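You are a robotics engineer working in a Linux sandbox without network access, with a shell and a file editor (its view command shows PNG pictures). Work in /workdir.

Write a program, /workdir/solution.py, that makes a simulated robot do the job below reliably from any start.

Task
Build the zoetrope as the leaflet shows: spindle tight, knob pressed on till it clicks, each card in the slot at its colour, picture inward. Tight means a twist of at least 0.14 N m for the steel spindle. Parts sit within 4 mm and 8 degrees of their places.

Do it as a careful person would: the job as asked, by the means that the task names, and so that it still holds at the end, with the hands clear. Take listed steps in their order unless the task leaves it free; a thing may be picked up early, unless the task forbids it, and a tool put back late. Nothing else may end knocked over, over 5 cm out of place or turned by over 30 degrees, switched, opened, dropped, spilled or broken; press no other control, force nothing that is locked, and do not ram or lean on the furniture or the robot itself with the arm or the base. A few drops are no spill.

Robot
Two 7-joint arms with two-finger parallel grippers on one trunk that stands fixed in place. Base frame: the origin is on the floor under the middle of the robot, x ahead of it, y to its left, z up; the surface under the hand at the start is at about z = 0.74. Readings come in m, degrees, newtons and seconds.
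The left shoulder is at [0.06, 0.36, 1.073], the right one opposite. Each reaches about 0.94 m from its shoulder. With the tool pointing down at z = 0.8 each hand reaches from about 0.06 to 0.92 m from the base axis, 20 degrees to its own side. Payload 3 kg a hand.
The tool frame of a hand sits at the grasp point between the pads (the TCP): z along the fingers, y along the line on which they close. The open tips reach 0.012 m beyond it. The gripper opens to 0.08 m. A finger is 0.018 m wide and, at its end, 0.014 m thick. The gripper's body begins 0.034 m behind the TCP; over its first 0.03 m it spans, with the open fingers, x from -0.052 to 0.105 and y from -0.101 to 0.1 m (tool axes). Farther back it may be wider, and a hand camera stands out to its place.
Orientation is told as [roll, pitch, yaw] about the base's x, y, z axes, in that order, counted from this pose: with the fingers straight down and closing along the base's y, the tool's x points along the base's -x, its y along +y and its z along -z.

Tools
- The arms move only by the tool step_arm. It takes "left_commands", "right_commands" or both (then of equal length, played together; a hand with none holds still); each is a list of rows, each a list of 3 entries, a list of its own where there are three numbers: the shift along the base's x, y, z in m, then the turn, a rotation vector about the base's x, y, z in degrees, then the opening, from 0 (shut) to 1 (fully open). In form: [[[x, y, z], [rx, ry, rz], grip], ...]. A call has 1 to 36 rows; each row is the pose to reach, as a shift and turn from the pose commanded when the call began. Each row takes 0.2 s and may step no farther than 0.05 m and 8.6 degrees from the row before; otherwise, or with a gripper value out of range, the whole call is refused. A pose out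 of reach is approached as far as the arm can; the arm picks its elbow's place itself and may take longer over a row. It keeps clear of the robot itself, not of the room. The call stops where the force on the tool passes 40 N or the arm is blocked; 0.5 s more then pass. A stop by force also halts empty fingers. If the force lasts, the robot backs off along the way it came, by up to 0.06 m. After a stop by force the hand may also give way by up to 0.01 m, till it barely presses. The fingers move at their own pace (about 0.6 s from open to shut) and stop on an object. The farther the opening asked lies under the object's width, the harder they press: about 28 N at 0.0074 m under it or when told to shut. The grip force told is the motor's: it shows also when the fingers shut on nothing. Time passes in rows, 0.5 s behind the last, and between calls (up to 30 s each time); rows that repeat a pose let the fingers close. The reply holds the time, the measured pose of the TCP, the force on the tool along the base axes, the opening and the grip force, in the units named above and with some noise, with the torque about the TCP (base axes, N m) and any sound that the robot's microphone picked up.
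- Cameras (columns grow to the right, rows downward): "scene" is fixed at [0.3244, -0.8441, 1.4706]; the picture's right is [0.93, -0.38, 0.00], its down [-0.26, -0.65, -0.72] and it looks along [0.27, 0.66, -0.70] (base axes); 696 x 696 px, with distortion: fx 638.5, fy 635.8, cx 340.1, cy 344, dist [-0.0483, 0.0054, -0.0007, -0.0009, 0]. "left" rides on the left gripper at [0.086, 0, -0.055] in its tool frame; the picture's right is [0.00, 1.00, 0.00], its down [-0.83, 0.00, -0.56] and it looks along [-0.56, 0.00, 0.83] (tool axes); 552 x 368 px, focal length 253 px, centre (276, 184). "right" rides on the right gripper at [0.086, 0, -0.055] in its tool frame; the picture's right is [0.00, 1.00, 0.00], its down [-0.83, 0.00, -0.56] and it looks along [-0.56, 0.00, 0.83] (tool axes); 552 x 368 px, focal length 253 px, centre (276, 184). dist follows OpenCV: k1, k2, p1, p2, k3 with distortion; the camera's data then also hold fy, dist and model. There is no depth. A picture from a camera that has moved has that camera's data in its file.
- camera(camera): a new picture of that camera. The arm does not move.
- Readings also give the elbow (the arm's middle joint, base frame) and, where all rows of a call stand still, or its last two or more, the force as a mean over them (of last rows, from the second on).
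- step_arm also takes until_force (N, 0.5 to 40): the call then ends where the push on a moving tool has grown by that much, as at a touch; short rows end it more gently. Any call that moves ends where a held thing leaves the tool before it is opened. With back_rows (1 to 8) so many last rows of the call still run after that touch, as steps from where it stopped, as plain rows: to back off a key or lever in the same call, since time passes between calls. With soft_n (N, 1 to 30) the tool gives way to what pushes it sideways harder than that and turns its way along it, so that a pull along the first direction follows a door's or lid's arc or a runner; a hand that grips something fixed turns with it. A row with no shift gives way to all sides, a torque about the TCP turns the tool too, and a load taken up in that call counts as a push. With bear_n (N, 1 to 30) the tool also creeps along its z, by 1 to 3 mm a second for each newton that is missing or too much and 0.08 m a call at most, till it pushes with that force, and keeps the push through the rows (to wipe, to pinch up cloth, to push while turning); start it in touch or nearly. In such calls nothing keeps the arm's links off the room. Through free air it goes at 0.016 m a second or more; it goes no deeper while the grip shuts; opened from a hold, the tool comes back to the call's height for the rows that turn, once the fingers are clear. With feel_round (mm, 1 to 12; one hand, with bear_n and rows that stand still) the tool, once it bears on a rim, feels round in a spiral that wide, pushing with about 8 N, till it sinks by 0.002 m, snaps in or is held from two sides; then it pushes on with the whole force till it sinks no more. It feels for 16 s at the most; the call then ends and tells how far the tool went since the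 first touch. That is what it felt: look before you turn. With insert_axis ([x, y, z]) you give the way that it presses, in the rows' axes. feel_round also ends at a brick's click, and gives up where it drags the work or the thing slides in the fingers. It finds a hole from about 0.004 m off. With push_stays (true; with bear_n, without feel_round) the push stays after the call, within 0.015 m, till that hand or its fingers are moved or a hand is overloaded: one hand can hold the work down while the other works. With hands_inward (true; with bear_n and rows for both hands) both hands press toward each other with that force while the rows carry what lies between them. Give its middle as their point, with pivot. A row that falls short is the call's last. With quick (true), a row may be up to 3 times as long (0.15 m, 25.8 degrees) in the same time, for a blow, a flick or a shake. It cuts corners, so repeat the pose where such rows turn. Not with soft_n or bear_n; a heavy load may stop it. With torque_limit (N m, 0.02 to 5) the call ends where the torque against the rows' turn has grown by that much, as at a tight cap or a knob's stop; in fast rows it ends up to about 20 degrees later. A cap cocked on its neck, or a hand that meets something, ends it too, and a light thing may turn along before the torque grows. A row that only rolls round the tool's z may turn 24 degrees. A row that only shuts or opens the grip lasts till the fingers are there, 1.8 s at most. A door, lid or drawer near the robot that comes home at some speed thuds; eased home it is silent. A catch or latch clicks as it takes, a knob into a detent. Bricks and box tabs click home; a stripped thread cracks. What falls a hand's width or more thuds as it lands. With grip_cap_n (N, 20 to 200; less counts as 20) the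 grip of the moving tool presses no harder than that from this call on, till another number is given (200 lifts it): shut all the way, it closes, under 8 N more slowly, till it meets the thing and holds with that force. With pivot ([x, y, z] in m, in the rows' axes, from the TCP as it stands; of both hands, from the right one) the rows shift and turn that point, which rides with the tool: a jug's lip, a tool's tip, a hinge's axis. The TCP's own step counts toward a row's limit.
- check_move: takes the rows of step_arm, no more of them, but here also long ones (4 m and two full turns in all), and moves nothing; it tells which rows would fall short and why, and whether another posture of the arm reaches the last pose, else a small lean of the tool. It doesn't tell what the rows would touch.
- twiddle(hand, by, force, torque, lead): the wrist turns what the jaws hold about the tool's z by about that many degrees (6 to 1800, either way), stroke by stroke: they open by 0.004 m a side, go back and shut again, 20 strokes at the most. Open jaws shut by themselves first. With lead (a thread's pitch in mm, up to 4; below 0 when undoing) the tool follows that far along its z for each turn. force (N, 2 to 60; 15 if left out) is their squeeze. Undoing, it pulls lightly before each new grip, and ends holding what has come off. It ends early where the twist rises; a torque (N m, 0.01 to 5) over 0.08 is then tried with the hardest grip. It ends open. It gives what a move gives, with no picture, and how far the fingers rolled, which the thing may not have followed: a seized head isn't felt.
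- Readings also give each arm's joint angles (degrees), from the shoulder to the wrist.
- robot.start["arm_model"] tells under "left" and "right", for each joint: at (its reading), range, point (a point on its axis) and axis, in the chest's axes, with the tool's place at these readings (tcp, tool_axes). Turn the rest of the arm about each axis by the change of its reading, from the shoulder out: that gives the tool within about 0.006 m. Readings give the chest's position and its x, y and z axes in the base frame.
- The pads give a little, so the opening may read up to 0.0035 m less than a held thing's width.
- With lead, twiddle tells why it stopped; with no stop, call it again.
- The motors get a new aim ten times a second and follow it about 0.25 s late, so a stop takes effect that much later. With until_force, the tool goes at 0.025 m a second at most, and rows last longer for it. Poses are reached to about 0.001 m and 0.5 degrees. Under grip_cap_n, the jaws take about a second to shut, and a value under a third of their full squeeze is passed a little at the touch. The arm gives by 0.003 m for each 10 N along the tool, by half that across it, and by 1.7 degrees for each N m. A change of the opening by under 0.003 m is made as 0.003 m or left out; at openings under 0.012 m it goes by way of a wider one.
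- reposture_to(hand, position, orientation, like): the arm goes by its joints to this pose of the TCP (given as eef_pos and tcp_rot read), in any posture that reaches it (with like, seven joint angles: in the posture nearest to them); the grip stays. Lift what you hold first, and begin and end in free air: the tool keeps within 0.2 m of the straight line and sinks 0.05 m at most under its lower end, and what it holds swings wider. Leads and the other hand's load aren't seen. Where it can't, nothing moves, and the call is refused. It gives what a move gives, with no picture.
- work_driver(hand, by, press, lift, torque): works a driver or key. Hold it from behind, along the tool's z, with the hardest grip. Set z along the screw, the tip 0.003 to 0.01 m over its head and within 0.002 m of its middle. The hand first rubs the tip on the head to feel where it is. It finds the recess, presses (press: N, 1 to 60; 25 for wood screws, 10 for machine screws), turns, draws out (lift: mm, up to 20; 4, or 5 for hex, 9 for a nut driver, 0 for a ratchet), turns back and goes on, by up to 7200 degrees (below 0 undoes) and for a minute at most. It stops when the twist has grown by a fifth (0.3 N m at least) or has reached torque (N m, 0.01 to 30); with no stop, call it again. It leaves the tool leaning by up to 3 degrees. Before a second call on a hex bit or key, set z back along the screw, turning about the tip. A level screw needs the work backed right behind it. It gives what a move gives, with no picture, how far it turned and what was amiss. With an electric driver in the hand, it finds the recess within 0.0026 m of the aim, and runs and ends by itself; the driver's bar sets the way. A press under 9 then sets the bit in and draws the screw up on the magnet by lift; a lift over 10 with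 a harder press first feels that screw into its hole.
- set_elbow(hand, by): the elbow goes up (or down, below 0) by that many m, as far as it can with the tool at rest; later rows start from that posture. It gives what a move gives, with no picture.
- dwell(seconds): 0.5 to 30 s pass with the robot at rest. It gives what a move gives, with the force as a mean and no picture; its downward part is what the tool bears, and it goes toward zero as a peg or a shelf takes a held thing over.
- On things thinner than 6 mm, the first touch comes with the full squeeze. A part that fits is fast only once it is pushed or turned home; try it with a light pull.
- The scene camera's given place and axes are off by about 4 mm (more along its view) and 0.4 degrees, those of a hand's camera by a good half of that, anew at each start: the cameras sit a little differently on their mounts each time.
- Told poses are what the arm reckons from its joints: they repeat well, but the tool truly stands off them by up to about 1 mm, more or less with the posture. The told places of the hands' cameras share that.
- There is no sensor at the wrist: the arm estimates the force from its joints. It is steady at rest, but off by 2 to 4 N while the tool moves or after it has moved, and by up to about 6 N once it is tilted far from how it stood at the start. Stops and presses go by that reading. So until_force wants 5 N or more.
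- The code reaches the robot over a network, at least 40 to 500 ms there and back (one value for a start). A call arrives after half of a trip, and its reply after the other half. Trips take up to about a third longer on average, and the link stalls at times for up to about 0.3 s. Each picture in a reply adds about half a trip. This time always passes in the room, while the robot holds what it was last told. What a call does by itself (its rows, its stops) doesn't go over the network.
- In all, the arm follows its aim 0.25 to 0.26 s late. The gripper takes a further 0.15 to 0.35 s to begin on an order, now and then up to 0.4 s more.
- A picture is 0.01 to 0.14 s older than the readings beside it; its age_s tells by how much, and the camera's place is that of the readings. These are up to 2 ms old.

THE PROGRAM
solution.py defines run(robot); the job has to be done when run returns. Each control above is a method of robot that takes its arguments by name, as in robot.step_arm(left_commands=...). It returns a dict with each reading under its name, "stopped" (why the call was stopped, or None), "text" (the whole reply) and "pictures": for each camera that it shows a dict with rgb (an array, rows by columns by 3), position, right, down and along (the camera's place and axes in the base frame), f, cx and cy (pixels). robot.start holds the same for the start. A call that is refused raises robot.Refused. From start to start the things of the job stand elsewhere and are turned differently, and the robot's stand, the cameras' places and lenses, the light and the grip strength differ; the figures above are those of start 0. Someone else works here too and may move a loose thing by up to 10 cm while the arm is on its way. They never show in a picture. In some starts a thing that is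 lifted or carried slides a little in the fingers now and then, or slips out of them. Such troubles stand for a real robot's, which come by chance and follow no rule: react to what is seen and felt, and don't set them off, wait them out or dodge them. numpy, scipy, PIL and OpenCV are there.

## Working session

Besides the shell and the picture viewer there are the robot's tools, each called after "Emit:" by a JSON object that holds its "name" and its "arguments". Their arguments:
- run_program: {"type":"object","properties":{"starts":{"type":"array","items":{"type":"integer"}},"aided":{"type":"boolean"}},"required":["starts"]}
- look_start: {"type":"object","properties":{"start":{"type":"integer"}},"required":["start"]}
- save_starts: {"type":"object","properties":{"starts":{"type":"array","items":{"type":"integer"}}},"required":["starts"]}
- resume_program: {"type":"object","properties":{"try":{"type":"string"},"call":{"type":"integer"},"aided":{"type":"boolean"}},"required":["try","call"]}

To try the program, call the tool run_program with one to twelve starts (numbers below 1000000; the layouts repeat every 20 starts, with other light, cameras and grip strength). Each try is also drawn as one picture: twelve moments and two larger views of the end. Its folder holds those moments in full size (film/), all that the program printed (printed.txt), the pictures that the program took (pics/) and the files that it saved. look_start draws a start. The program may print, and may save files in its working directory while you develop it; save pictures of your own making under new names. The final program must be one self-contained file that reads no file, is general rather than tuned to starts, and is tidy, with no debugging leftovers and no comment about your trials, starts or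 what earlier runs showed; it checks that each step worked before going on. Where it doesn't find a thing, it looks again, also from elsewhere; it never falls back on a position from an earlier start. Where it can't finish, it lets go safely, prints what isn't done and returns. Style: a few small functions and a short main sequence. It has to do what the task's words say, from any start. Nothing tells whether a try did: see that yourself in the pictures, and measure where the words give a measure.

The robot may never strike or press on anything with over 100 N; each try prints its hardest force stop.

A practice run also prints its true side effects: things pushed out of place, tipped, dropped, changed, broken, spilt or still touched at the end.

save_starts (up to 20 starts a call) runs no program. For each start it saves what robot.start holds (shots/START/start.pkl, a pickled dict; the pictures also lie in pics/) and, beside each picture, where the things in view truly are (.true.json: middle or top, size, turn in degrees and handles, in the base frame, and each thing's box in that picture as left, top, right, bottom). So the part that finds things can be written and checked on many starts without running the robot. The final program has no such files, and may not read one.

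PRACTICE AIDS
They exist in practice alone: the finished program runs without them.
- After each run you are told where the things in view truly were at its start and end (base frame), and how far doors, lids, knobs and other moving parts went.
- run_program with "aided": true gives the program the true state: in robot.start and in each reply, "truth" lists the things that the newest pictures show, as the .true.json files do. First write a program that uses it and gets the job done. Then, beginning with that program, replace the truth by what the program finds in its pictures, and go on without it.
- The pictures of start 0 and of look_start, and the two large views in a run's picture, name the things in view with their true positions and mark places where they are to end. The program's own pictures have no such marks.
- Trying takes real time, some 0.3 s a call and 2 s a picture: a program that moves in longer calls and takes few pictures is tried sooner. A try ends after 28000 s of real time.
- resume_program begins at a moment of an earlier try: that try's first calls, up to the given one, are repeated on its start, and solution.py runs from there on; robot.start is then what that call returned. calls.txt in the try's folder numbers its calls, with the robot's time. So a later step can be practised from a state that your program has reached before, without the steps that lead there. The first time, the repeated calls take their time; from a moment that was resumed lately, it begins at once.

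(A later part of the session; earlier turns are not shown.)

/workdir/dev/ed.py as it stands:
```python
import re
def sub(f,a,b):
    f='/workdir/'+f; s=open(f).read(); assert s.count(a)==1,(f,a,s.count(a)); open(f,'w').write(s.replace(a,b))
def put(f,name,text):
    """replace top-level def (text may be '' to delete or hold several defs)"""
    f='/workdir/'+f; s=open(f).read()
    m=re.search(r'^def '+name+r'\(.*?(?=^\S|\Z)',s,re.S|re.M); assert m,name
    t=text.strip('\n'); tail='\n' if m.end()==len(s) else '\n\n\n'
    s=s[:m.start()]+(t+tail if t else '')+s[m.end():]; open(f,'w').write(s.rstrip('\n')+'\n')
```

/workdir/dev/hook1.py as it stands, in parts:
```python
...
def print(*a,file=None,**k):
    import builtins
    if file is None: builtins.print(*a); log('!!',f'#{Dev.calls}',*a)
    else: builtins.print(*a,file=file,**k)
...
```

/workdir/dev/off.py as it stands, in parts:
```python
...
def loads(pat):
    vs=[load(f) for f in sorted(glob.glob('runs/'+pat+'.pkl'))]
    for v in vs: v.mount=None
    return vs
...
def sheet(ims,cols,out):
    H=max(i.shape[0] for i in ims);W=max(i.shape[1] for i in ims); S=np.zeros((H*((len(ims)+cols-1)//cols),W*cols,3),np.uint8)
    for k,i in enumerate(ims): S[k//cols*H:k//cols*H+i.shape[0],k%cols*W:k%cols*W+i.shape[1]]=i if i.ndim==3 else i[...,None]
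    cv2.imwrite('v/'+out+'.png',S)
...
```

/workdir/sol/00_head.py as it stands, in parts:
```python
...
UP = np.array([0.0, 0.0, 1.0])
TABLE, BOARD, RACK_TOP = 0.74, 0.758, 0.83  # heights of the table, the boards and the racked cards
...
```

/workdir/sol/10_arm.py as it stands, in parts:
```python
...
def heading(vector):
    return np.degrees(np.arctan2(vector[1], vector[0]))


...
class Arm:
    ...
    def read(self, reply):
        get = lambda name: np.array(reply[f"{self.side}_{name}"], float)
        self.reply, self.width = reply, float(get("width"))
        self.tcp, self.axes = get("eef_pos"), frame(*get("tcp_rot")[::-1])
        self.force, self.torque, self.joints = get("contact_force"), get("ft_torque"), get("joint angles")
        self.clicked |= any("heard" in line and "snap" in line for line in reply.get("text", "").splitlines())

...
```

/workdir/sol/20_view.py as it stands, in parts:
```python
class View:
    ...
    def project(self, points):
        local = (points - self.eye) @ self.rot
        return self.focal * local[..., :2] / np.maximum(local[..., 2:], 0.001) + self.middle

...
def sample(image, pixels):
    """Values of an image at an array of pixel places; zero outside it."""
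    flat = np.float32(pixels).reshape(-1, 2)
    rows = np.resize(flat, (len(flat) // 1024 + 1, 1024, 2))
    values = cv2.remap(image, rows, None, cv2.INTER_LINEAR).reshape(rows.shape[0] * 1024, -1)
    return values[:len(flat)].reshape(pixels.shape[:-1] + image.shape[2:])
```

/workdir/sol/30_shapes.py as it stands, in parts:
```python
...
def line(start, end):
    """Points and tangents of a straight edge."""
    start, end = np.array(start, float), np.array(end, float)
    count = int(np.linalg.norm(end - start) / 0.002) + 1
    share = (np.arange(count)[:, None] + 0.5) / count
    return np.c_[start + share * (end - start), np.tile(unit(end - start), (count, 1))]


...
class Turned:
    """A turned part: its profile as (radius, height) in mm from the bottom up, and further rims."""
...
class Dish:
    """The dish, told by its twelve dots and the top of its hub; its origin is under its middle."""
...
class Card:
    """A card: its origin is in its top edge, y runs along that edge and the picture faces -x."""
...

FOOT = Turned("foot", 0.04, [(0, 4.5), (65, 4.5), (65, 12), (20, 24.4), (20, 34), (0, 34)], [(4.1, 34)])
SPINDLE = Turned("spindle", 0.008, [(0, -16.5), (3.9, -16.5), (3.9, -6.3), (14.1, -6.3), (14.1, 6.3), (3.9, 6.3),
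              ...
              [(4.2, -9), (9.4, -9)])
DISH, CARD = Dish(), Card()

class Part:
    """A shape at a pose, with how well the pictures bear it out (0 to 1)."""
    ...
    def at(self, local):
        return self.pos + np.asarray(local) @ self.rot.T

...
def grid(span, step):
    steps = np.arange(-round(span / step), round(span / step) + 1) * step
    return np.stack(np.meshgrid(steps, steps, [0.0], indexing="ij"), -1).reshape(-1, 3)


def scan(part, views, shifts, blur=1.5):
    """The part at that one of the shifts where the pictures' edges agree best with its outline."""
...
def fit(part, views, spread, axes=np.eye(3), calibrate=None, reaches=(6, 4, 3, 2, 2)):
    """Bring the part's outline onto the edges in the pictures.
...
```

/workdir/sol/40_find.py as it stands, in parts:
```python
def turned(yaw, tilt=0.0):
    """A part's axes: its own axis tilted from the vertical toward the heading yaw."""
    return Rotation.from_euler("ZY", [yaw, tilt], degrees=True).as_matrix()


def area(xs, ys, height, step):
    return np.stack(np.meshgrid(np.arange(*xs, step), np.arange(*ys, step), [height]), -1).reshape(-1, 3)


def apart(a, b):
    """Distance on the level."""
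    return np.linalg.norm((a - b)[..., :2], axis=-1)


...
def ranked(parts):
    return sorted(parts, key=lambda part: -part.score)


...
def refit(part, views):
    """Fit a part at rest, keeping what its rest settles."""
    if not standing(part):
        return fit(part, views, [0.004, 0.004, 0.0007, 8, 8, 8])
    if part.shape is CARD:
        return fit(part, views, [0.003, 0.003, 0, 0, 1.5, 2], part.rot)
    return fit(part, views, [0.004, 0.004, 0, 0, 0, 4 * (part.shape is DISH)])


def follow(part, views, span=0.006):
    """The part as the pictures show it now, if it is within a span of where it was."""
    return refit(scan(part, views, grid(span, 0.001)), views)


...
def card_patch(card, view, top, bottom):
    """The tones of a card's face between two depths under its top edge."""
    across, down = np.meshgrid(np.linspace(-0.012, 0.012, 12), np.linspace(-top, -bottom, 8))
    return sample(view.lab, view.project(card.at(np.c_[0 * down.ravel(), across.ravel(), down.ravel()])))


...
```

```bash
cd /workdir; grep -v "SLIDE\|swing\|text" runs/025_start0/log.txt | cut -c1-190 | sed -n 1,100p
```

```text
== survey #0 t0 real0
   #14 p5 survey_parts foot [ 0.603 -0.019  0.74 ] s0.71 err[-2.  0.  0.] tilt0
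      dish [ 0.6995 -0.3925  0.758 ] s0.77 err[-0.5 -1.5  0. ] tilt0
      spindle [ 0.5203 -0.3437  0.765 ] s0.68 err[-2.7 -2.7  0. ] tilt0 [0.34, 0.26, 0.21, 0.17, 0.14]
      ring [ 0.5053 -0.5539  0.745 ] s0.75 err[-2.7 -3.9  0. ] tilt0 [0.11, 0.1, 0.09, 0.07, 0.07]
      knob [ 0.5582 -0.5346  0.767 ] s0.79 [0.11, 0.08]
   #24 p9 survey_cards blu0.80 pur0.79 bla0.79 red0.78 tea0.77 ora0.77 gre0.76 pin0.75 whi0.74 bro0.73 yel0.65 gre0.63
== foot #24 t41.8 real78
== right camera #26 t50.8 real86
   #38 p15 calibrate foot [ 0.606  -0.0188  0.74  ] s0.84 err[1.  0.2 0. ] tilt0 [1.3 2.4 4.7] [ 0.08  0.03 -0.24]
== left camera #38 t68.2 real107
   #52 p21 calibrate foot [ 0.6053 -0.0189  0.74  ] s0.85 err[0.3 0.1 0. ] tilt0 [1.2 1.6 0.7] [-0.07  0.05 -0.24]
== spindle #52 t91.6 real134
   #58 p23 inspect spindle [ 0.5241 -0.3417  0.765 ] s0.67 err[ 1.1 -0.7  0. ] tilt0
   #63 p24 shut_on spindle [ 0.5241 -0.3416  0.765 ] s0.71 err[1.1 0.4 0. ] tilt0 w0.0076 ang[0. 0. 0.] held[ 0.1  0.  36.9]
   #64 p25 regard err[1.1 0.2 0. ] tilt0 -> spindle [ 0.5241 -0.3418  0.765 ] s0.00 err[1.1 0.2 0. ] tilt0 0.51 d [0. 0. 0.] pitch 0.2
   #68 p26 regard err[ 0.  -0.5 -0.1] tilt0 -> spindle [ 0.605  -0.0185  0.8299] s0.00 err[ 0.  -0.5 -0.1] tilt0 0.51 d [0. 0. 0.] pitch 0.2
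   #68 p26 watch_base foot [ 0.606  -0.0189  0.74  ] s0.64 err[1.  0.1 0. ] tilt0
   #71 p26 lower spindle [ 0.6055 -0.0193  0.7883] s0.00 err[ 0.5 -0.3 -0.7] tilt0 above1.8 F[ 1.2  2.2 -2.8]
== screwing #74 t139.5 real199
   #78 p27 watch_base foot [ 0.6063 -0.0185  0.74  ] s0.58 err[ 1.3 -0.5  0. ] tilt0
   #80 p27 shut_on spindle [ 0.6063 -0.0185  0.7893] s0.68 err[ 1.3 -0.5  1.3] tilt0 w0.0076 ang[232.   0.   0.] held[ 0.2 -0.  35.9]
   #87 p28 watch_base foot [ 0.6066 -0.0186  0.74  ] s0.58 err[ 1.6 -0.6  0. ] tilt0
   #89 p28 shut_on spindle [ 0.6066 -0.0186  0.7881] s0.67 err[1.6 0.4 1.1] tilt0 w0.0076 ang[232.   0.   0.] held[ 0.6  0.  36. ]
   #96 p29 watch_base foot [ 0.6066 -0.0186  0.74  ] s0.57 err[ 0.6 -0.6  0. ] tilt0
   #98 p29 shut_on spindle [ 0.6066 -0.0186  0.7869] s0.67 err[ 0.6 -0.6  0.9] tilt0 w0.0076 ang[232.   0.   0.] held[ 0.   0.  36.8]
   #105 p30 watch_base foot [ 0.6066 -0.0185  0.74  ] s0.55 err[ 0.6 -0.5  0. ] tilt0
   #107 p30 shut_on spindle [ 0.6066 -0.0185  0.786 ] s0.67 err[ 0.6 -0.5  1. ] tilt0 w0.0076 ang[232.   0.   0.] held[-0.4  0.  36. ]
   #114 p31 watch_base foot [ 0.6068 -0.0183  0.74  ] s0.56 err[ 0.8 -0.3  0. ] tilt0
   #116 p31 shut_on spindle [ 0.6068 -0.0183  0.7851] s0.67 err[ 0.8 -0.3  2.1] tilt0 w0.0076 ang[232.   0.   0.] held[-0.5 -0.  35.6]
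   #123 p32 watch_base foot [ 0.607  -0.0184  0.74  ] s0.55 err[ 1.  -0.4  0. ] tilt0
   #125 p32 shut_on spindle [ 0.607  -0.0184  0.7839] s0.64 err[ 1.  -0.4  1.9] tilt0 w0.0076 ang[232.   0.   0.] held[ 0.1  0.  36.6]
   #132 p33 watch_base foot [ 0.6073 -0.0184  0.74  ] s0.56 err[ 1.3 -0.4  0. ] tilt0
   #134 p33 shut_on spindle [ 0.6073 -0.0184  0.7833] s0.65 err[ 1.3 -0.4  2.3] tilt0 w0.0076 ang[232.   0.   0.] held[ 0.2  0.  36.1]
== tightening #138 t254.5 real376
   #141 p34 watch_base foot [ 0.6075 -0.018   0.74  ] s0.63 err[1.5 0.  0. ] tilt0
== ring #168 t336.1 real478
   #173 p36 inspect ring [ 0.5095 -0.5516  0.745 ] s0.77 err[ 1.5 -1.6  0. ] tilt0
   #178 p37 shut_on ring [ 0.509  -0.5508  0.745 ] s0.80 err[1.  0.2 0. ] tilt0 w0.0231 ang[45.  0.  0.] held[-0.3  0.   9. ]
   #179 p38 regard err[1.2 0.  0. ] tilt0 -> ring [ 0.5092 -0.551   0.745 ] s0.00 err[1.2 0.  0. ] tilt0 0.66 d [0. 0. 0.] pitch -0.0
   #182 p39 regard err[ 2.3 -0.  -0.1] tilt0 -> ring [ 0.6073 -0.018   0.8699] s0.00 err[ 2.3 -0.  -0.1] tilt0 0.66 d [0. 0. 0.] pitch -0.0
   #182 p39 watch_base foot [ 0.6067 -0.0178  0.74  ] s0.59 err[ 0.7 -0.8  0. ] tilt0
   #185 p39 lower ring [ 0.6076 -0.0175  0.8005] s0.00 err[ 1.6  0.5 -0.5] tilt0 above0.5 F[-1.   2.4  0. ]
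   #188 p40 watch_base foot [ 0.6066 -0.0178  0.74  ] s0.56 err[ 0.6 -0.8  0. ] tilt0
== dish #188 t373.2 real525
   #192 p42 inspect dish [ 0.7012 -0.3916  0.758 ] s0.84 err[ 1.2 -0.6  0. ] tilt0
   #197 p43 shut_on dish [ 0.7013 -0.3917  0.758 ] s0.87 err[1.3 0.3 0. ] tilt0 w0.0295 ang[0. 0. 0.] held[ 0.2  0.  22.7]
   #198 p44 regard err[ 1.3 -0.3  0. ] tilt0 -> dish [ 0.7013 -0.3923  0.758 ] s0.00 err[ 1.3 -0.3  0. ] tilt0 0.63 d [0. 0. 0.] pitch 0.1
   #201 p45 regard err[0.9 0.5 0.4] tilt0 -> dish [ 0.6059 -0.0174  0.8604] s0.00 err[0.9 0.5 0.4] tilt0 0.63 d [0. 0. 0.] pitch 0.1
   #204 p45 lower dish [ 0.6071 -0.0168  0.798 ] s0.00 err[ 1.   0.2 -0. ] tilt0 above6.0 F[-0.7  0.3  0. ]
== knob #207 t405.1 real571
   #211 p48 inspect knob [ 0.5618 -0.5325  0.767 ] s0.80 err[ 0.8 -0.5  0. ] tilt0
   #216 p49 shut_on knob [ 0.5617 -0.5325  0.767 ] s0.81 err[ 0.7 -0.5  0. ] tilt1 w0.0229 ang[0. 0. 0.] held[ 0.2 -0.   9.3]
   #217 p50 regard err[ 0.8 -0.3  0. ] tilt1 -> knob [ 0.5618 -0.5323  0.767 ] s0.00 err[ 0.8 -0.3  0. ] tilt1 0.59 d [0. 0. 0.] pitch -0.1
   #220 p51 regard 0 -> knob [ 0.6069 -0.0179  0.8854] s0.00 0.59 d [0. 0. 0.] pitch -0.1
   #220 p51 watch_base dish [ 0.6071 -0.0169  0.798 ] s0.76 err[1.1 0.1 0. ] tilt0
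      STOP 224 stopped in row 3 (right hand): it sank and bears again, or is held from two sides; the commanded pose is now the measured one
   #225 p51 lower knob [ 0.6069 -0.0169  0.8385] s0.00 above0.5 F[-0.7  0.   2.6]
== click #227 t440.4 real623
   #229 p52 watch_base dish [ 0.6071 -0.0172  0.798 ] s0.73 err[ 1.1 -0.2  0. ] tilt0
   #236 p53 watch_base dish [ 0.607  -0.0171  0.798 ] s0.74 err[ 1.  -0.1  0. ] tilt0
== red #236 t452.0 real642
   card card [0.5512 0.3711 0.83  ] s0.68 err[ 0.4 -0.9 -0. ] tilt2 [40. 47. 24.] 36.0
   #243 p54 shut_on card [0.5534 0.3711 0.83  ] s0.00 err[ 0.4 -0.9 -0. ] tilt0 w0.0019 ang[-90.   0.   0.] held[ 0.4 -0.  -5.9]
   #246 p55 watch_base dish [ 0.6055 -0.0174  0.798 ] s0.73 err[-0.5 -0.4  0. ] tilt0
   #249 p55 lower card [ 0.6795 -0.0459  0.8854] s0.00 err[-0.4 -0.9  0.4] tilt0 above0.4 F[0.1 0.8 0.2]
   #252 p56 watch_base dish [ 0.6055 -0.0177  0.798 ] s0.74 err[-0.5 -0.7  0. ] tilt0
== orange #252 t480.2 real685
   card card [0.6165 0.227  0.83  ] s0.69 err[ 0.6 -1.1  0. ] tilt2 [57. 35. 50.] 46.0
   #257 p57 shut_on card [0.6186 0.2269 0.83  ] s0.00 err[ 0.6 -1.1 -0. ] tilt0 w0.0018 ang[-90.   0.   0.] held[-0.1 -0.  -5.4]
   #260 p58 watch_base dish [ 0.6055 -0.0172  0.798 ] s0.64 err[-0.5 -0.2  0. ] tilt0
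   #263 p58 lower card [ 0.6547 -0.0787  0.8849] s0.00 err[-0.1 -0.9 -0.1] tilt0 above-0.1 F[ 1.5 -2.5 -0.1]
   #266 p59 watch_base dish [ 0.6055 -0.0171  0.798 ] s0.73 err[-0.5 -0.1  0. ] tilt0
== yellow #266 t502.8 real722
   card card [0.7488 0.2984 0.83  ] s0.66 err[ 1.4 -1.6  0. ] tilt2 [78. -2. 70.] 41.0
   #271 p60 shut_on card [0.7517 0.2985 0.83  ] s0.00 err[ 0.7 -1.5 -0. ] tilt0 w0.0019 ang[-89.   0.   0.] held[-0.4  0.  -5.7]
   #274 p61 watch_base dish [ 0.6054 -0.0167  0.798 ] s0.59 err[-0.6  0.3  0. ] tilt0
   #277 p61 lower card [ 0.6176 -0.0949  0.885 ] s0.00 err[-0.3 -0.1 -0. ] tilt0 above-0.0 F[ 0.6  0.1 -0.2]
   #280 p62 watch_base dish [ 0.6055 -0.0169  0.798 ] s0.71 err[-0.5  0.1  0. ] tilt0
== green #280 t526.0 real761
   card card [0.6168 0.3713 0.83  ] s0.69 err[-0.  -0.7  0. ] tilt2 [ 47. -34.  23.] 47.0
   #285 p63 shut_on card [0.619  0.3713 0.83  ] s0.00 err[-0.  -0.7 -0. ] tilt0 w0.0019 ang[-90.   0.   0.] held[-0.1 -0.  -6. ]
   #288 p64 watch_base dish [ 0.6061 -0.0167  0.798 ] s0.59 err[0.1 0.3 0. ] tilt0
   #291 p64 lower card [ 0.5785 -0.0903  0.8853] s0.00 err[-0.7  0.4  0.3] tilt0 above0.3 F[ 0.9 -1.2 -1.1]
   #294 p65 watch_base dish [ 0.6063 -0.0167  0.798 ] s0.70 err[0.3 0.3 0. ] tilt0
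== teal #294 t550.6 real801
   card card [0.6827 0.2267 0.83  ] s0.69 err[ 0.9 -1.3  0. ] tilt2 [ 53. -25.  -9.] 49.0
   #299 p66 shut_on card [0.6849 0.2268 0.83  ] s0.00 err[-0.1 -1.2 -0. ] tilt0 w0.0019 ang[-90.   0.   0.] held[ 0.1 -0.  -6.3]
   #302 p67 watch_base dish [ 0.6064 -0.0165  0.798 ] s0.58 err[0.4 0.5 0. ] tilt0
   #305 p67 lower card [ 0.5449 -0.0666  0.8854] s0.00 err[0.  1.4 0.4] tilt0 above0.4 F[ 0.6 -2.1 -0.3]
   #308 p68 watch_base dish [ 0.6065 -0.0167  0.798 ] s0.60 err[0.5 0.3 0. ] tilt0
== blue #308 t576.5 real842
   card card [0.5507 0.3006 0.83  ] s0.71 err[0.8 0.5 0. ] tilt2 [ 37.  16. -47.] 52.0
   #314 p69 shut_on card [0.5528 0.3005 0.83  ] s0.00 err[-0.2  0.5 -0. ] tilt0 w0.0018 ang[89.  0.  0.] held[-0.4  0.  -5.5]
   #317 p70 watch_base dish [ 0.6071 -0.0176  0.798 ] s0.73 err[ 1.1 -0.6  0. ] tilt0
   #320 p70 lower card [ 0.5289 -0.0306  0.8852] s0.00 err[ 0.8 -0.5  0.2] tilt0 above0.2 F[-0.1 -1.3  0.4]
   #323 p71 watch_base dish [ 0.6073 -0.018   0.798 ] s0.74 err[ 1.3 -1.   0. ] tilt0
== purple #323 t608.8 real893
   card card [0.6827 0.3706 0.83  ] s0.65 err[ 0.  -1.4  0. ] tilt2 [ 37.  31. -37.] 51.0
   #328 p72 shut_on card [0.685  0.3706 0.83  ] s0.00 err[ 0.  -1.4 -0. ] tilt0 w0.0018 ang[92.  0.  0.] held[ 0.3 -0.  -5.4]
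```

```bash
cd /workdir; grep -A22 "== red" runs/025_start10/log.txt | cut -c1-170; grep -h "shut_on card" runs/025_start*/log.txt | wc -l; for s in 0 2 3 5 6 7 11 12 13 14; do echo -n "$s: "; grep -h "shut_on card" runs/025_start$s/log.txt | sed 's/.*ang\[ *\([-0-9]*\).*/\1/' | awk '{printf "%d ", ($1+450)%180-((($1+450)%180>90)?180:0)}'; echo; done; grep -h "moved\|no longer" runs/02*/printed.txt | sort | uniq -c | sort -rn | head -20
```

```text
== red #258 t543.1 real696
      swing 260 r [ 0.38 -0.38  0.99] [ -4 -35   0 165   0  50  -4] park
   card card [0.6009 0.4051 0.83  ] s0.70 err[0.2 1.1 0. ] tilt2 [40. 46. 24.] 29.0
   #265 p62 shut_on card [0.6032 0.4051 0.83  ] s0.00 err[ 0.2  1.1 -0. ] tilt0 w0.002 ang[88.  0.  0.] held[ 0.  -0.  -5.6]
   #268 p63 watch_base dish [0.6558 0.0308 0.798 ] s0.71 err[ 0.8 -0.2  0. ] tilt0
   #271 p63 lower card [ 0.5893 -0.011   0.8855] s0.00 err[ 0.3  0.1 -0.5] tilt0 above0.5 F[-0.2 -0.7  1.7]
   #274 p64 watch_base dish [0.6565 0.0313 0.798 ] s0.73 err[1.5 0.3 0. ] tilt0
== orange #274 t577.2 real741
   card card [0.664 0.26  0.83 ] s0.70 err[0.3 1.  0. ] tilt2 [59. 36. 52.] 36.0
   #279 p65 shut_on card [0.6664 0.26   0.83  ] s0.00 err[ 0.4  1.  -0. ] tilt0 w0.0018 ang[89.  0.  0.] held[ 0.3 -0.  -5.1]
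   #283 p66 watch_base dish [0.6564 0.031  0.798 ] s0.72 err[1.4 0.  0. ] tilt0
   #286 p66 lower card [0.5776 0.0276 0.8851] s0.00 err[ 0.5 -0.4  0.1] tilt1 above0.1 F[-2.9 -0.1  2.7]
      SLIDE 287 orange z [-0.3 -2.4 -2. ] tilt 2 z 0.88 jaws release
   #289 p67 watch_base dish [0.6564 0.0307 0.798 ] s0.73 err[ 0.4 -0.3  0. ] tilt0
== yellow #289 t609.9 real792
   card card [0.7985 0.3272 0.83  ] s0.53 err[ 0.3 -0.7 -0. ] tilt2 [79. -3. 71.] 39.0
   #294 p68 shut_on card [0.7981 0.3274 0.83  ] s0.00 err[ 0.1 -0.6 -0. ] tilt0 w0.0022 ang[83.  0.  0.] held[ 0.   0.  -5.9]
      SLIDE 296 yellow z [-0.6  2.6 -0. ] tilt 1 z 0.9833 free go
      swing 300 l [0.38 0.38 0.99] [ -4 -36   0 165   0  50  -4] park
!! #304 yellow: the work was out of sight
      swing 306 r [ 0.38 -0.38  0.99] [ -2 -36  -1 165  -1  50  -3] park
      swing 313 r [ 0.38 -0.38  0.99] [ -4 -35   0 165   0  50  -4] park
   #313 p73 show_card card [0.5003 0.1194 1.0031] s0.00 err[-0.3 -0.5 -2.9] tilt1[-0.0007  0.     -0.0032]
107
0: 0 0 1 0 0 -1 2 1 1 1 1 1 
2: -10 -10 -8 -10 -8 -10 -8 -8 -10 -10 -9 -8 
3: 6 7 7 7 7 7 7 7 7 7 7 7 
5: -3 -6 -2 -3 -3 -3 -4 -4 -3 -3 -2 
6: 10 7 9 8 10 6 10 9 7 7 9 10 
7: 
11: -7 -10 -8 -10 -8 -10 -8 -9 -9 -9 -8 -8 
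12: -3 -1 -1 -1 -1 -3 -3 -1 -1 -2 -2 -3 
13: -3 -3 -3 -4 -2 -3 -3 -3 -5 -3 -4 -3 
14: -7 -7 -9 -7 -9 -7 -9 -8 -7 
      8 ring: the ring is no longer where it was
      7 grey: the grey card is no longer where it was
      5 spindle: row 1 steps farther than a row can; nothing moved
      5 brown: the brown card is no longer where it was
      2 knob: it found no way there; nothing moved
      1 yellow: the work has moved
      1 white: the white card is no longer where it was
      1 ring: the work has moved
      1 purple: the purple card is no longer where it was
      1 pink: the pink card is no longer where it was
      1 Refused: row 1 steps farther than a row can; nothing moved
```

```bash
cd /workdir; cat > /tmp/a.py <<'E'
exec(open('/workdir/dev/off.py').read())
ims=[]
for s in (0,13,6):
    vs=loads(f'025_start{s}/p*fetch_card')
    row=[]
    for v in vs[:12]:
        ts=[t for t in v.d['truth'] if 'card' in t['name']]
        t=min(ts,key=lambda t:np.linalg.norm((t['centre']-v.tcp-[.055,0,0])[:2]))
        yaw=heading(v.tool[:,1]); yaw=(yaw+90)%180-90
        c=follow(Part(CARD,np.r_[t['centre'][:2],.83],turned(yaw)),[v])
        Y,Z=np.meshgrid(np.linspace(.022,-.022,88),np.linspace(.004,-.076,160))
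        im=sample(np.ascontiguousarray(v.rgb[...,::-1]),v.project(c.at(np.dstack([0*Y-.001,Y,Z]))))
        row.append(im)
    ims+=row+[row[0]*0]*(12-len(row))
sheet(ims,12,'a')
E
python /tmp/a.py
```

```text
(no output)
```

View /workdir/v/a.png

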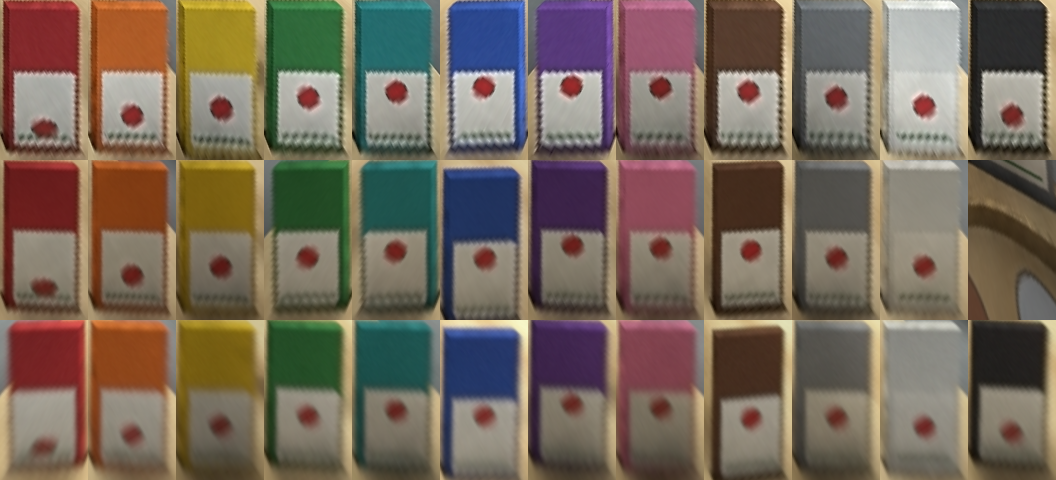

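```bash
cd /workdir; cp -r sol sol_ctx5; cat > /tmp/e.py <<'E'
exec(open('/workdir/dev/ed.py').read())
sub('sol/30_shapes.py','''FOOT = Turned(''','''class Rack:
    """The cards' rack: a board with twelve slots. Its origin is amid them, and the pictures face -x."""
    name, radius = "rack", 0.2
    slots = np.array([[x, y, 0.0] for x in (-0.099, -0.033, 0.033, 0.099) for y in (-0.072, 0.0, 0.072)])
    corners = np.array([[-0.1425, -0.125, 0], [0.1585, -0.125, 0], [0.1585, 0.125, 0], [-0.1425, 0.125, 0]])

    def outline(self, eye):
        edges = [line(slot + [x, -0.018, 0], slot + [x, 0.018, 0]) for slot in self.slots for x in (-0.0014, 0.0014)]
        for start, end in zip(self.corners, np.roll(self.corners, -1, 0)):
            levels = (0, TABLE - BOARD) if np.cross(end - start, eye - start)[2] < 0 else (0,)
            edges += [line(start + level * UP, end + level * UP) for level in levels]
        return np.vstack(edges)[::4]

    def hull(self):
        return area(self.corners[:2, 0], self.corners[1:3, 1], 0, 0.003)


FOOT = Turned(''')
sub('sol/30_shapes.py','DISH, CARD = Dish(), Card()','DISH, CARD, RACK = Dish(), Card(), Rack()')
sub('sol/40_find.py','4 * (part.shape is DISH)','4 * (part.shape in (DISH, RACK))')
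E
python /tmp/e.py; cat > /tmp/a.py <<'E'
exec(open('/workdir/dev/off.py').read())
def spot_rack(views, middle):
    trials = ranked(scan(Part(RACK, [*middle[:2], BOARD], turned(yaw)), views, grid(0.2, 0.008), 4.0) for yaw in range(-40, 41, 4))
    return ranked(follow(trial, views, 0.006) for trial in trials[:3]),trials
seen=set()
for d in sorted(glob.glob('runs/0[12]*_start*'))[::-1]:
    s=d.split('start')[1]
    vs=loads(d[5:]+'/p00[6-9]_left_s*')
    if len(vs)<4 or s in seen: continue
    seen.add(s)
    ts={}
    for v in vs:
        for t in v.d['truth']:
            if 'card' in t['name']: ts[t['name']]=t
    c=np.mean([t['centre'] for t in ts.values()],0)
    t0=time.time(); r,tr=spot_rack(vs,np.array([.66,.3]))
    print(s,len(ts),c,next(iter(ts.values()))['yaw'],'->',(r[0].pos-c)[:2],round(heading(r[0].rot[:,0]),1),[round(p.score,2) for p in r],[round(p.score,2) for p in tr[:12:2]],round(time.time()-t0,1))
E
python /tmp/a.py 2>&1 | sed 's/np.float64//g'
```

```text
9 12 [0.6182 0.379  0.788 ] -81.0 -> [ 0.0012 -0.0008] 8.5 [(0.7), (0.7), (0.7)] [(0.57), (0.43), (0.26), (0.19), (0.18), (0.14)] 5.5
7 12 [0.6058 0.2399 0.788 ] -93.0 -> [0.001 0.002] -2.9 [(0.71), (0.71), (0.71)] [(0.55), (0.36), (0.22), (0.17), (0.14), (0.13)] 5.7
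6 12 [0.6275 0.261  0.788 ] -81.0 -> [ 0.0001 -0.0001] 8.6 [(0.72), (0.72), (0.72)] [(0.55), (0.39), (0.26), (0.17), (0.14), (0.13)] 5.8
5 12 [0.6176 0.252  0.788 ] -94.0 -> [-0.0016  0.0019] -3.5 [(0.71), (0.71), (0.71)] [(0.46), (0.34), (0.23), (0.19), (0.17), (0.15)] 5.4
3 12 [0.6735 0.247  0.788 ] -83.0 -> [0.0013 0.0013] 6.5 [(0.65), (0.65), (0.58)] [(0.51), (0.4), (0.27), (0.19), (0.15), (0.14)] 5.3
2 12 [0.6242 0.3798 0.788 ] -99.0 -> [ 0.0003 -0.0001] -8.9 [(0.68), (0.68), (0.68)] [(0.55), (0.4), (0.27), (0.2), (0.17), (0.15)] 5.4
14 12 [0.6237 0.1845 0.788 ] -98.0 -> [-0.0017 -0.0059] -7.8 [(0.71), (0.71), (0.71)] [(0.57), (0.46), (0.31), (0.21), (0.19), (0.16)] 5.4
13 12 [0.6055 0.2904 0.788 ] -94.0 -> [ 0.0012 -0.    ] -3.5 [(0.7), (0.7), (0.7)] [(0.58), (0.42), (0.27), (0.19), (0.14), (0.12)] 5.3
12 12 [0.6057 0.2925 0.788 ] -91.0 -> [ 0.0003 -0.0011] -1.1 [(0.65), (0.65), (0.65)] [(0.57), (0.38), (0.24), (0.16), (0.14), (0.11)] 5.5
11 12 [0.6609 0.2332 0.788 ] -98.0 -> [-0.0036  0.004 ] -8.1 [(0.71), (0.71), (0.71)] [(0.51), (0.4), (0.27), (0.18), (0.13), (0.12)] 5.2
10 12 [0.6993 0.33   0.788 ] -91.0 -> [-0.001  -0.0006] -1.4 [(0.69), (0.69), (0.69)] [(0.44), (0.32), (0.22), (0.16), (0.14), (0.13)] 5.2
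0 12 [0.6503 0.3    0.788 ] -90.0 -> [-0.001 -0.002] -0.3 [(0.74), (0.74), (0.74)] [(0.53), (0.42), (0.26), (0.19), (0.13), (0.12)] 5.0
8 12 [0.6365 0.3449 0.788 ] -100.0 -> [-0.0008 -0.0011] -10.0 [(0.73), (0.73), (0.73)] [(0.51), (0.36), (0.24), (0.19), (0.17), (0.14)] 5.4
4 12 [0.6121 0.2945 0.788 ] -84.0 -> [ 0.0027 -0.0013] 6.4 [(0.66), (0.66), (0.61)] [(0.55), (0.37), (0.23), (0.17), (0.14), (0.11)] 5.6
18 12 [0.7112 0.3718 0.788 ] -96.0 -> [-0.0003 -0.0016] -5.8 [(0.72), (0.72), (0.69)] [(0.56), (0.42), (0.3), (0.2), (0.18), (0.18)] 5.4
1 12 [0.6163 0.364  0.788 ] -89.0 -> [-0.0014  0.0023] 1.1 [(0.72), (0.72), (0.72)] [(0.55), (0.43), (0.28), (0.2), (0.16), (0.15)] 5.2
```

```bash
cd /workdir; cat > /tmp/a.py <<'E'
exec(open('/workdir/dev/off.py').read())
def pic(card,view):
    plain=np.median(card_patch(card, view, 0.01, 0.03), axis=0)
    return np.linalg.norm((card_patch(card, view, 0.042, 0.064)-plain)[:,1:],axis=1).max()
for s in (0,2,3,5,6,11,12,13,14):
    sv=loads(f'025_start{s}/p00[6-9]_left_s*'); ts={}
    for v in sv:
        for t in v.d['truth']:
            if 'card' in t['name']: ts[t['name']]=t
    c=np.mean([t['centre'] for t in ts.values()],0)
    rack=follow(Part(RACK,np.r_[c[:2],BOARD],turned(next(iter(ts.values()))['yaw']+90)),sv)
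    y0=heading(rack.rot[:,0]); o=[];o2=[]
    for v in loads(f'025_start{s}/p*fetch_card')[:12]:
        r=follow(rack,[v],.01)
        k=np.argmin(apart(r.at(RACK.slots),v.tcp+[.055,0,0]))
        cd=follow(Part(CARD,r.at(RACK.slots[k]+.072*UP),r.rot),[v],.003)
        o.append(f"{r.score:.2f}/{heading(r.rot[:,0])-y0:.1f}"); o2.append(f"{cd.score:.2f}/{1000*apart(cd.at(-.075*UP),r.at(RACK.slots[k])):.1f}/{pic(cd,v):.0f}")
    print(s,*o); print('  ',*o2)
E
python /tmp/a.py 2>&1 | sed 's/0\././g'
```

```text
0 .50/.1 .44/.2 .52/-.1 .52/.1 .49/.1 .55/.1 .56/.2 .54/.7 .56/.8 .66/.8 .49/.9 .68/.7
   .68/.5/44 .69/.7/51 .66/1.6/53 .69/.3/72 .69/.5/71 .71/.5/77 .70/.1/62 .67/.5/34 .67/1.5/34 .67/1.0/42 .69/.7/53 .67/1.1/40
2 .50/.3 .43/.4 .53/.4 .51/.1 .46/.3 .56/-.1 .62/.2 .54/.3 .56/.3 .60/.2 .62/.3 .65/.2
   .67/.7/45 .64/1.1/43 .62/1.8/45 .66/.6/56 .64/1.2/62 .66/1.2/53 .67/.0/45 .64/.9/33 .68/1.3/25 .61/1.7/34 .70/.7/30 .66/1.5/39
3 .43/.3 .41/.2 .54/.2 .50/.2 .46/.1 .50/.3 .61/.2 .53/.1 .53/.2 .64/.2 .44/.2 .64/.1
   .68/2.5/55 .67/.6/56 .64/1.7/66 .65/.7/78 .65/.2/72 .69/2.4/87 .58/4.4/64 .65/1.0/41 .63/1.3/34 .65/.8/47 .67/.5/51 .64/1.1/42
5 .52/.0 .45/.0 .54/-.2 .54/.3 .47/.2 .54/.2 .52/.4 .62/.3 .59/.3 .47/.3 .67/.2
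   .65/1.4/45 .61/.3/46 .62/2.0/68 .65/.3/67 .71/.2/105 .59/3.1/94 .66/.9/50 .70/1.4/40 .60/.8/30 .67/.3/57 .68/.8/49
6 .48/.1 .45/.1 .53/.3 .52/.1 .48/.1 .57/-.1 .64/-.2 .54/-.3 .56/-.1 .65/-.2 .50/-.3 .66/-.4
   .71/1.4/40 .66/1.9/42 .62/1.5/36 .67/.7/52 .65/.7/50 .63/2.5/54 .66/.2/38 .66/.8/28 .63/3.2/26 .61/1.1/29 .62/.3/34 .66/1.9/27
11 .44/-.0 .43/.2 .53/-.4 .54/-.4 .47/-.4 .54/.1 .64/-.5 .61/-.5 .49/-.6 .60/-.6 .48/-.4 .64/-.6
   .69/.8/47 .66/.7/52 .60/1.9/41 .68/1.6/74 .66/.7/69 .69/2.6/76 .69/1.4/62 .70/2.0/35 .70/2.2/36 .64/.4/47 .66/1.8/49 .66/1.3/42
12 .54/-.2 .44/-.1 .55/.0 .53/-.1 .48/-.2 .58/-.4 .65/-.3 .53/-.3 .57/-.3 .62/-.3 .63/-.3 .67/-.4
   .69/.3/36 .69/2.2/35 .63/1.2/36 .68/2.0/57 .67/.3/54 .59/3.5/53 .68/1.2/45 .66/.8/29 .68/1.1/26 .65/.9/43 .72/1.8/38 .67/1.0/34
13 .49/-.2 .44/-.1 .55/.0 .49/-.0 .59/-.1 .58/-.2 .65/-.0 .55/-.1 .58/-.0 .67/-.1 .51/-.1 .00/.1
   .57/3.7/36 .66/1.7/38 .61/1.2/37 .71/.3/56 .70/.4/59 .68/.9/57 .67/.2/42 .65/.3/31 .63/2.2/31 .61/.9/36 .61/.5/37 .00/4.2/0
14 .42/.1 .52/.1 .49/.1 .56/.1 .49/.1 .42/.1 .51/-.0 .40/.1 .51/.3 .59/.1 .48/.1 .61/.1
   .66/2.3/42 .67/.5/53 .68/.5/44 .67/2.7/55 .58/4.2/43 .65/1.9/46 .62/1.9/52 .55/1.5/58 .68/2.8/61 .66/.2/46 .64/2.0/28 .59/1.0/35
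```

```bash
cd /workdir; cat > /tmp/a.py <<'E'
exec(open('/workdir/dev/off.py').read())
E=[]
for s in (0,2,3,5,6,11,12,13,14):
    sv=loads(f'025_start{s}/p00[6-9]_left_s*'); ts={}
    for v in sv:
        for t in v.d['truth']:
            if 'card' in t['name']: ts[t['name']]=t
    C=np.array([t['centre'] for t in ts.values()]); c=C.mean(0)
    rack=follow(Part(RACK,np.r_[c[:2],BOARD],turned(next(iter(ts.values()))['yaw']+90)),sv)
    for v in loads(f'025_start{s}/p*fetch_card')[:8]:
        r=follow(rack,[v],.01)
        k=np.argmin(apart(r.at(RACK.slots),v.tcp+[.055,0,0])); sl=r.at(RACK.slots[k])
        c0=Part(CARD,sl+.072*UP,r.rot)
        cd=follow(c0,[v],.003)
        c2=fit(scan(c0,[v],grid(.004,.001)),[v],[.003,.003,0,0,1.5,0],r.rot)
        t=C[np.argmin(apart(C,sl))]
        E.append(np.r_[(sl-t)[:2],(cd.at(-.075*UP)-t)[:2],(c2.at(-.075*UP)-t)[:2],(c2.pos-t)[:2],c2.score/1000]*1000)
E=np.array(E); print(E.mean(0),E.std(0),abs(E-E.mean(0)).max(0),sep='\n')
E
python /tmp/a.py
```

```text
[ 0.4741 -1.6159  1.0849 -1.5965  1.5671 -2.2931 -0.8737 -2.2221  0.636 ]
[1.2454 2.4202 1.1154 2.579  1.1671 2.9183 1.2579 2.8985 0.0537]
[ 4.6727  8.1038  3.2586 11.0405  3.8369 10.7004  2.9762 10.5324  0.1397]
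```

```bash
cd /workdir; sed -i 's/t=C\[np.argmin(apart(C,sl))\]/C=np.array([t["centre"] for t in v.d["truth"] if "card" in t["name"]]); t=C[np.argmin(apart(C,sl))]/' /tmp/a.py; echo 'print(np.abs(E).max(1).round(0))' >> /tmp/a.py; python /tmp/a.py; grep -h "shut_on card" runs/025_start14/log.txt | cut -c1-100 | head -5
```

```text
[ 0.738  -0.9493  1.3488 -0.9298  1.831  -1.6264 -0.6098 -1.5554  0.636 ]
[1.0187 1.1795 0.9928 1.2992 1.0567 1.8613 1.1031 1.8762 0.0537]
[2.4374 2.7267 2.74   3.5451 3.573  3.9102 2.6362 4.268  0.1397]
[1. 2. 3. 1. 2. 2. 1. 2. 2. 4. 2. 5. 1. 4. 5. 2. 2. 3. 5. 2. 2. 3. 4. 3. 2. 2. 2. 2. 5. 4. 3. 2. 2. 4. 5. 4. 2. 4. 4. 2. 1. 2. 3. 2. 3. 4. 2. 3. 1. 1. 2. 1. 1. 4. 2. 2. 4. 2. 2. 2. 2. 4. 2. 2. 4. 4.
 2. 3. 4. 5. 4. 4.]
   #284 p72 shut_on card [0.5824 0.1162 0.83  ] s0.00 err[-0.6 -0.8 -0. ] tilt0 w0.0018 ang[-97.   0
   #298 p75 shut_on card [0.7227 0.1701 0.83  ] s0.00 err[-0.3 -0.9 -0. ] tilt0 w0.002 ang[-97.   0.
   #312 p78 shut_on card [0.6016 0.261  0.83  ] s0.00 err[-0.4  1.  -0. ] tilt0 w0.0018 ang[-99.   0
   #420 p107 shut_on card [0.5261 0.1968 0.83  ] s0.00 err[-0.9 -1.2 -0. ] tilt0 w0.0018 ang[-97.   
   #434 p110 shut_on card [0.6666 0.2523 0.83  ] s0.00 err[-0.4  1.3 -0. ] tilt0 w0.0018 ang[-99.   
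```

```bash
cd /workdir; cat > /tmp/a.py <<'E'
exec(open('/workdir/dev/off.py').read())
for s in (0,2,3,5,6,11,12,13):
    sv=loads(f'025_start{s}/p00[6-9]_left_s*'); ts={}
    for v in sv:
        for t in v.d['truth']:
            if 'card' in t['name']: ts[t['name']]=t
    C=np.array([t['centre'] for t in ts.values()]); c=C.mean(0)
    rack=follow(Part(RACK,np.r_[c[:2],BOARD],turned(next(iter(ts.values()))['yaw']+90)),sv)
    E=[]
    for v in loads(f'025_start{s}/p*fetch_card')[:11]:
        r=follow(rack,[v],.01)
        k=np.argmin(apart(r.at(RACK.slots),v.tcp+[.055,0,0])); sl=r.at(RACK.slots[k])
        c0=Part(CARD,sl+.072*UP,r.rot)
        cd=follow(c0,[v],.003); c1=follow(c0,[v],.01); c2=follow(Part(CARD,sl+.072*UP-.0025*r.rot[:,0],r.rot@turned(0,-2)),[v],.004)
        t=C[np.argmin(apart(C,sl))]; sg=np.sign((v.eye-t)[1])
        E.append([(p-t)@r.rot[:,1]*1000*sg for p in (sl,cd.at(-.075*UP),c1.at(-.075*UP),c2.at(-.075*UP))])
    print(s,*[np.round(e,1) for e in np.array(E).T],sep='\n ')
E
python /tmp/a.py
```

```text
0
 [-0.5 -1.5 -2.8 -0.5 -1.8 -0.9 -0.4 -0.4 -2.4  0.4 -2.5]
 [-0.9 -1.  -1.5 -0.7 -1.3 -0.5 -0.4  0.1 -1.   0.1 -2. ]
 [-0.9 -1.  -1.5 -0.7 -1.3 -0.5 -0.4  0.1 -1.   0.1 -2. ]
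 [-0.9 -1.3 -1.5 -0.7 -1.3 -0.8 -0.8  0.1 -1.   0.1 -2.1]
2
 [-0.8 -1.9 -1.9 -1.  -1.4 -1.6 -1.1 -1.4 -0.8 -0.5  0.2]
 [-0.9 -1.  -0.3 -1.1 -0.4 -0.5 -1.1 -0.7  0.1 -0.  -0.3]
 [-0.9 -1.  -0.3 -1.1 -0.4 -0.5 -1.1 -0.7  0.1 -0.  -0.3]
 [ 1.1  0.8 -0.3  0.7 -0.5  1.6 -1.2 -0.7 -0.4 -0.1 -0.3]
3
 [-1.4 -1.2 -1.9 -0.4 -0.6 -2.   0.1 -1.1 -1.6 -0.1 -0.5]
 [-1.3 -1.  -1.1 -1.  -0.4 -0.4 -3.6 -0.9 -0.4 -0.6 -0.3]
 [-1.3 -1.  -1.1 -1.  -0.4 -0.4 -3.6 -0.9 -0.4 -0.6 -0.3]
 [-1.4 -1.  -1.2 -1.1 -0.5 -0.6  1.4  0.8 -0.7 -0.6 -0.3]
5
 [ 0.3  0.2 -9.4 -9.  -9.1 -9.6  7.2  7.6 -9.2 -9.4 -9.1]
 [  0.1   0.1  -8.5  -8.8  -9.2 -12.5   7.6   6.7  -8.7  -9.3  -8.7]
 [  0.1   0.1  -8.5  -8.8  -9.2 -12.5   7.6   6.7  -8.7  -9.3  -8.7]
 [  0.7   0.6  -8.7  -8.8  -9.2 -13.    7.5   6.5  -8.7  -9.3  -8.7]
6
 [-1.6 -1.9 -2.7 -0.6 -2.1 -1.8 -0.7 -2.5 -2.2 -1.3 -1.2]
 [-0.9 -1.3 -1.6 -0.6 -1.5 -4.  -0.8 -2.   0.9 -1.6 -0.9]
 [-0.9 -1.3 -1.6 -0.6 -1.5 -4.  -0.8 -2.   0.9 -1.6 -0.9]
 [-1.  -1.3 -1.6  1.1 -1.5 -2.1 -2.1 -0.5  0.9  0.1 -0.9]
11
 [-0.6 -2.3 -3.1 -0.4 -1.5 -2.8 -1.1  1.1 -0.6  1.3 -0.8]
 [-0.9 -1.8 -1.7 -0.6 -0.9 -0.3 -1.2  0.8 -0.4  1.2 -0.5]
 [-0.9 -1.8 -1.7 -0.6 -0.9 -0.3 -1.2  0.8 -0.4  1.2 -0.5]
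 [ 0.6 -1.8 -1.7 -0.6 -0.9  1.3  0.4  0.8 -0.5  1.3 -0.6]
12
 [-0.4 -0.7 -0.7  0.2 -1.1 -1.1  0.1 -0.4 -1.1 -1.4 -0.7]
 [-0.7 -0.3  0.  -0.2 -0.8 -4.2 -0.3 -0.1 -0.1 -1.  -1.4]
 [-0.7 -0.3  0.  -0.2 -0.8 -4.2 -0.3 -0.1 -0.1 -1.  -1.4]
 [-0.7 -0.3  0.   1.6 -0.9  1.   1.5 -0.1 -0.9 -1.  -1.4]
13
 [-0.9 -1.3 -1.  -1.5 -0.9 -1.7  0.  -0.5 -1.6 -0.2 -1.4]
 [-4.3 -1.  -0.8 -1.3 -1.3 -0.9 -0.1 -0.4  0.6 -0.5 -1.2]
 [-4.3 -1.  -0.8 -1.3 -1.3 -0.9 -0.1 -0.4  0.6 -0.5 -1.2]
 [ 0.1 -1.  -0.8 -1.3 -1.3  0.8 -0.1 -0.4  0.6 -0.5 -1.2]
```

```bash
cd /workdir; for d in runs/025_*; do echo "$d: $(grep -A0 '== tightening\|== ring' $d/log.txt | awk '{printf "%s ",$3}') $(sort $d/printed.txt | uniq -c | cut -c1-90 | tr '\n' ';' | cut -c1-400)"; done; cat runs/026_start7/log.txt | cut -c1-170 | head -50
```

```text
runs/025_start0: #138  #168        1 The zoetrope is built.;      1 purple: the card does not go in;
runs/025_start10: #153  #167        1 Not done: yellow, green, teal, purple, pink, brown, grey, white, black;      5 black: the black card is not to be found;      4 brown: the brown card is no longer where it was;      1 brown: the brown card is not to be found;      5 green: the card does not go in;      4 grey: the grey card is no longer where it was;      1 grey: the grey card is not to be found;      1 pink: the pink card
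runs/025_start11: #153  #187        1 The zoetrope is built.;
runs/025_start12: #138  #152        1 The zoetrope is built.;      1 black: the card does not go in;
runs/025_start13: #138  #152        1 Not done: grey;      1 grey: the grey card does not stand in its slot;      2 grey: the grey card is no longer where it was;      2 grey: the grey card is not to be found;
runs/025_start14: #138  #152        1 Not done: red, green, purple;      1 black: the card does not go in;      1 green: the card does not go in;      4 green: the work was out of sight;      5 purple: the work was out of sight;      5 red: the red card shows its back;      3 ring: the ring is no longer where it was;      1 teal: the card does not go in;
runs/025_start2: #152  #184        1 The zoetrope is built.;      1 blue: the card does not go in;      2 green: the card does not go in;      2 red: the card does not go in;
runs/025_start3: #166  #182        1 The zoetrope is built.;      1 orange: the card does not go in;      1 white: the card does not go in;
runs/025_start5: #153  #167        1 Not done: brown;      5 brown: the work was out of sight;
runs/025_start6: #153  #167        1 The zoetrope is built.;      1 green: the work was out of sight;      2 knob: it found no way there; nothing moved;      1 knob: the right arm stopped in row 9 (right hand): the force on the tool passed it;      2 yellow: the work was out of sight;
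runs/025_start7: #167  #277        1 Not done: ring, dish, knob, click, red, orange, yellow, green, teal, blue, purple,;      4 ring: the ring is not to be found;      1 ring: the work has moved;      1 tightening: the spindle does not feel tight;
runs/025_start9:        1               ~~~~~~~~~~~~~~~~~~~^^^^^^^^^^^^^^^^^^^^^^^^^^^^^^^^^^^^^^^^^^^^^^;      1            ~~~~~~~~~~~~^^;      1            ~~~~~~~~~~~~~~~~~~~~~~~~~~~~~~~~~~~~~~~~~~~~~~~^^^^^^^^^^^;      1          ~~~~^^^^^^^^^^^;      1     arm.park();      1     got = runpy.run_path("solution.py")["run"](Robot());      1     r=f(**k); Dev.calls+=1;      1     raise Refused(got["refused"]);   
resume ('025_start7', 167) 284.7
      REACH 168 right row 15 (row 15: the arm would meet the other arm; short by 0.006 m and 3.0 degrees) [0.5137, -0.1789, 0.9443] [-0.4, -0.1, 113.8] [22.8, 0.6, -1.0, 
Traceback (most recent call last):
  File "solution.py", line 1370, in run
    try: _run(Dev.robot)
         ~~~~^^^^^^^^^^^
  File "solution.py", line 1378, in _run
    arm.go(b.foot.pos * [1, 1, 0] + 0.9 * UP, [arm.easy_yaw(b.foot.pos) + 100], 0.048)
    ~~~~~~^^^^^^^^^^^^^^^^^^^^^^^^^^^^^^^^^^^^^^^^^^^^^^^^^^^^^^^^^^^^^^^^^^^^^^^^^^^^
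  File "solution.py", line 153, in go
    self.free(pos, ang, gap)
    ~~~~~~~~~^^^^^^^^^^^^^^^
  File "solution.py", line 128, in free
    self.move(pos, ang, gap, step, turn, hold=1)
    ~~~~~~~~~^^^^^^^^^^^^^^^^^^^^^^^^^^^^^^^^^^^
  File "solution.py", line 118, in move
    return self.plan(pos, ang, gap, step, turn, hold).play(**options)
           ~~~~~~~~~~~~~~~~~~~~~~~~~~~~~~~~~~~~~~~~~~~~~~~^^^^^^^^^^^
  File "solution.py", line 114, in play
    raise Mishap(f"the {self.side} arm " + (stopped or "does not reach"))
<run_path>.Mishap: the right arm does not reach
```

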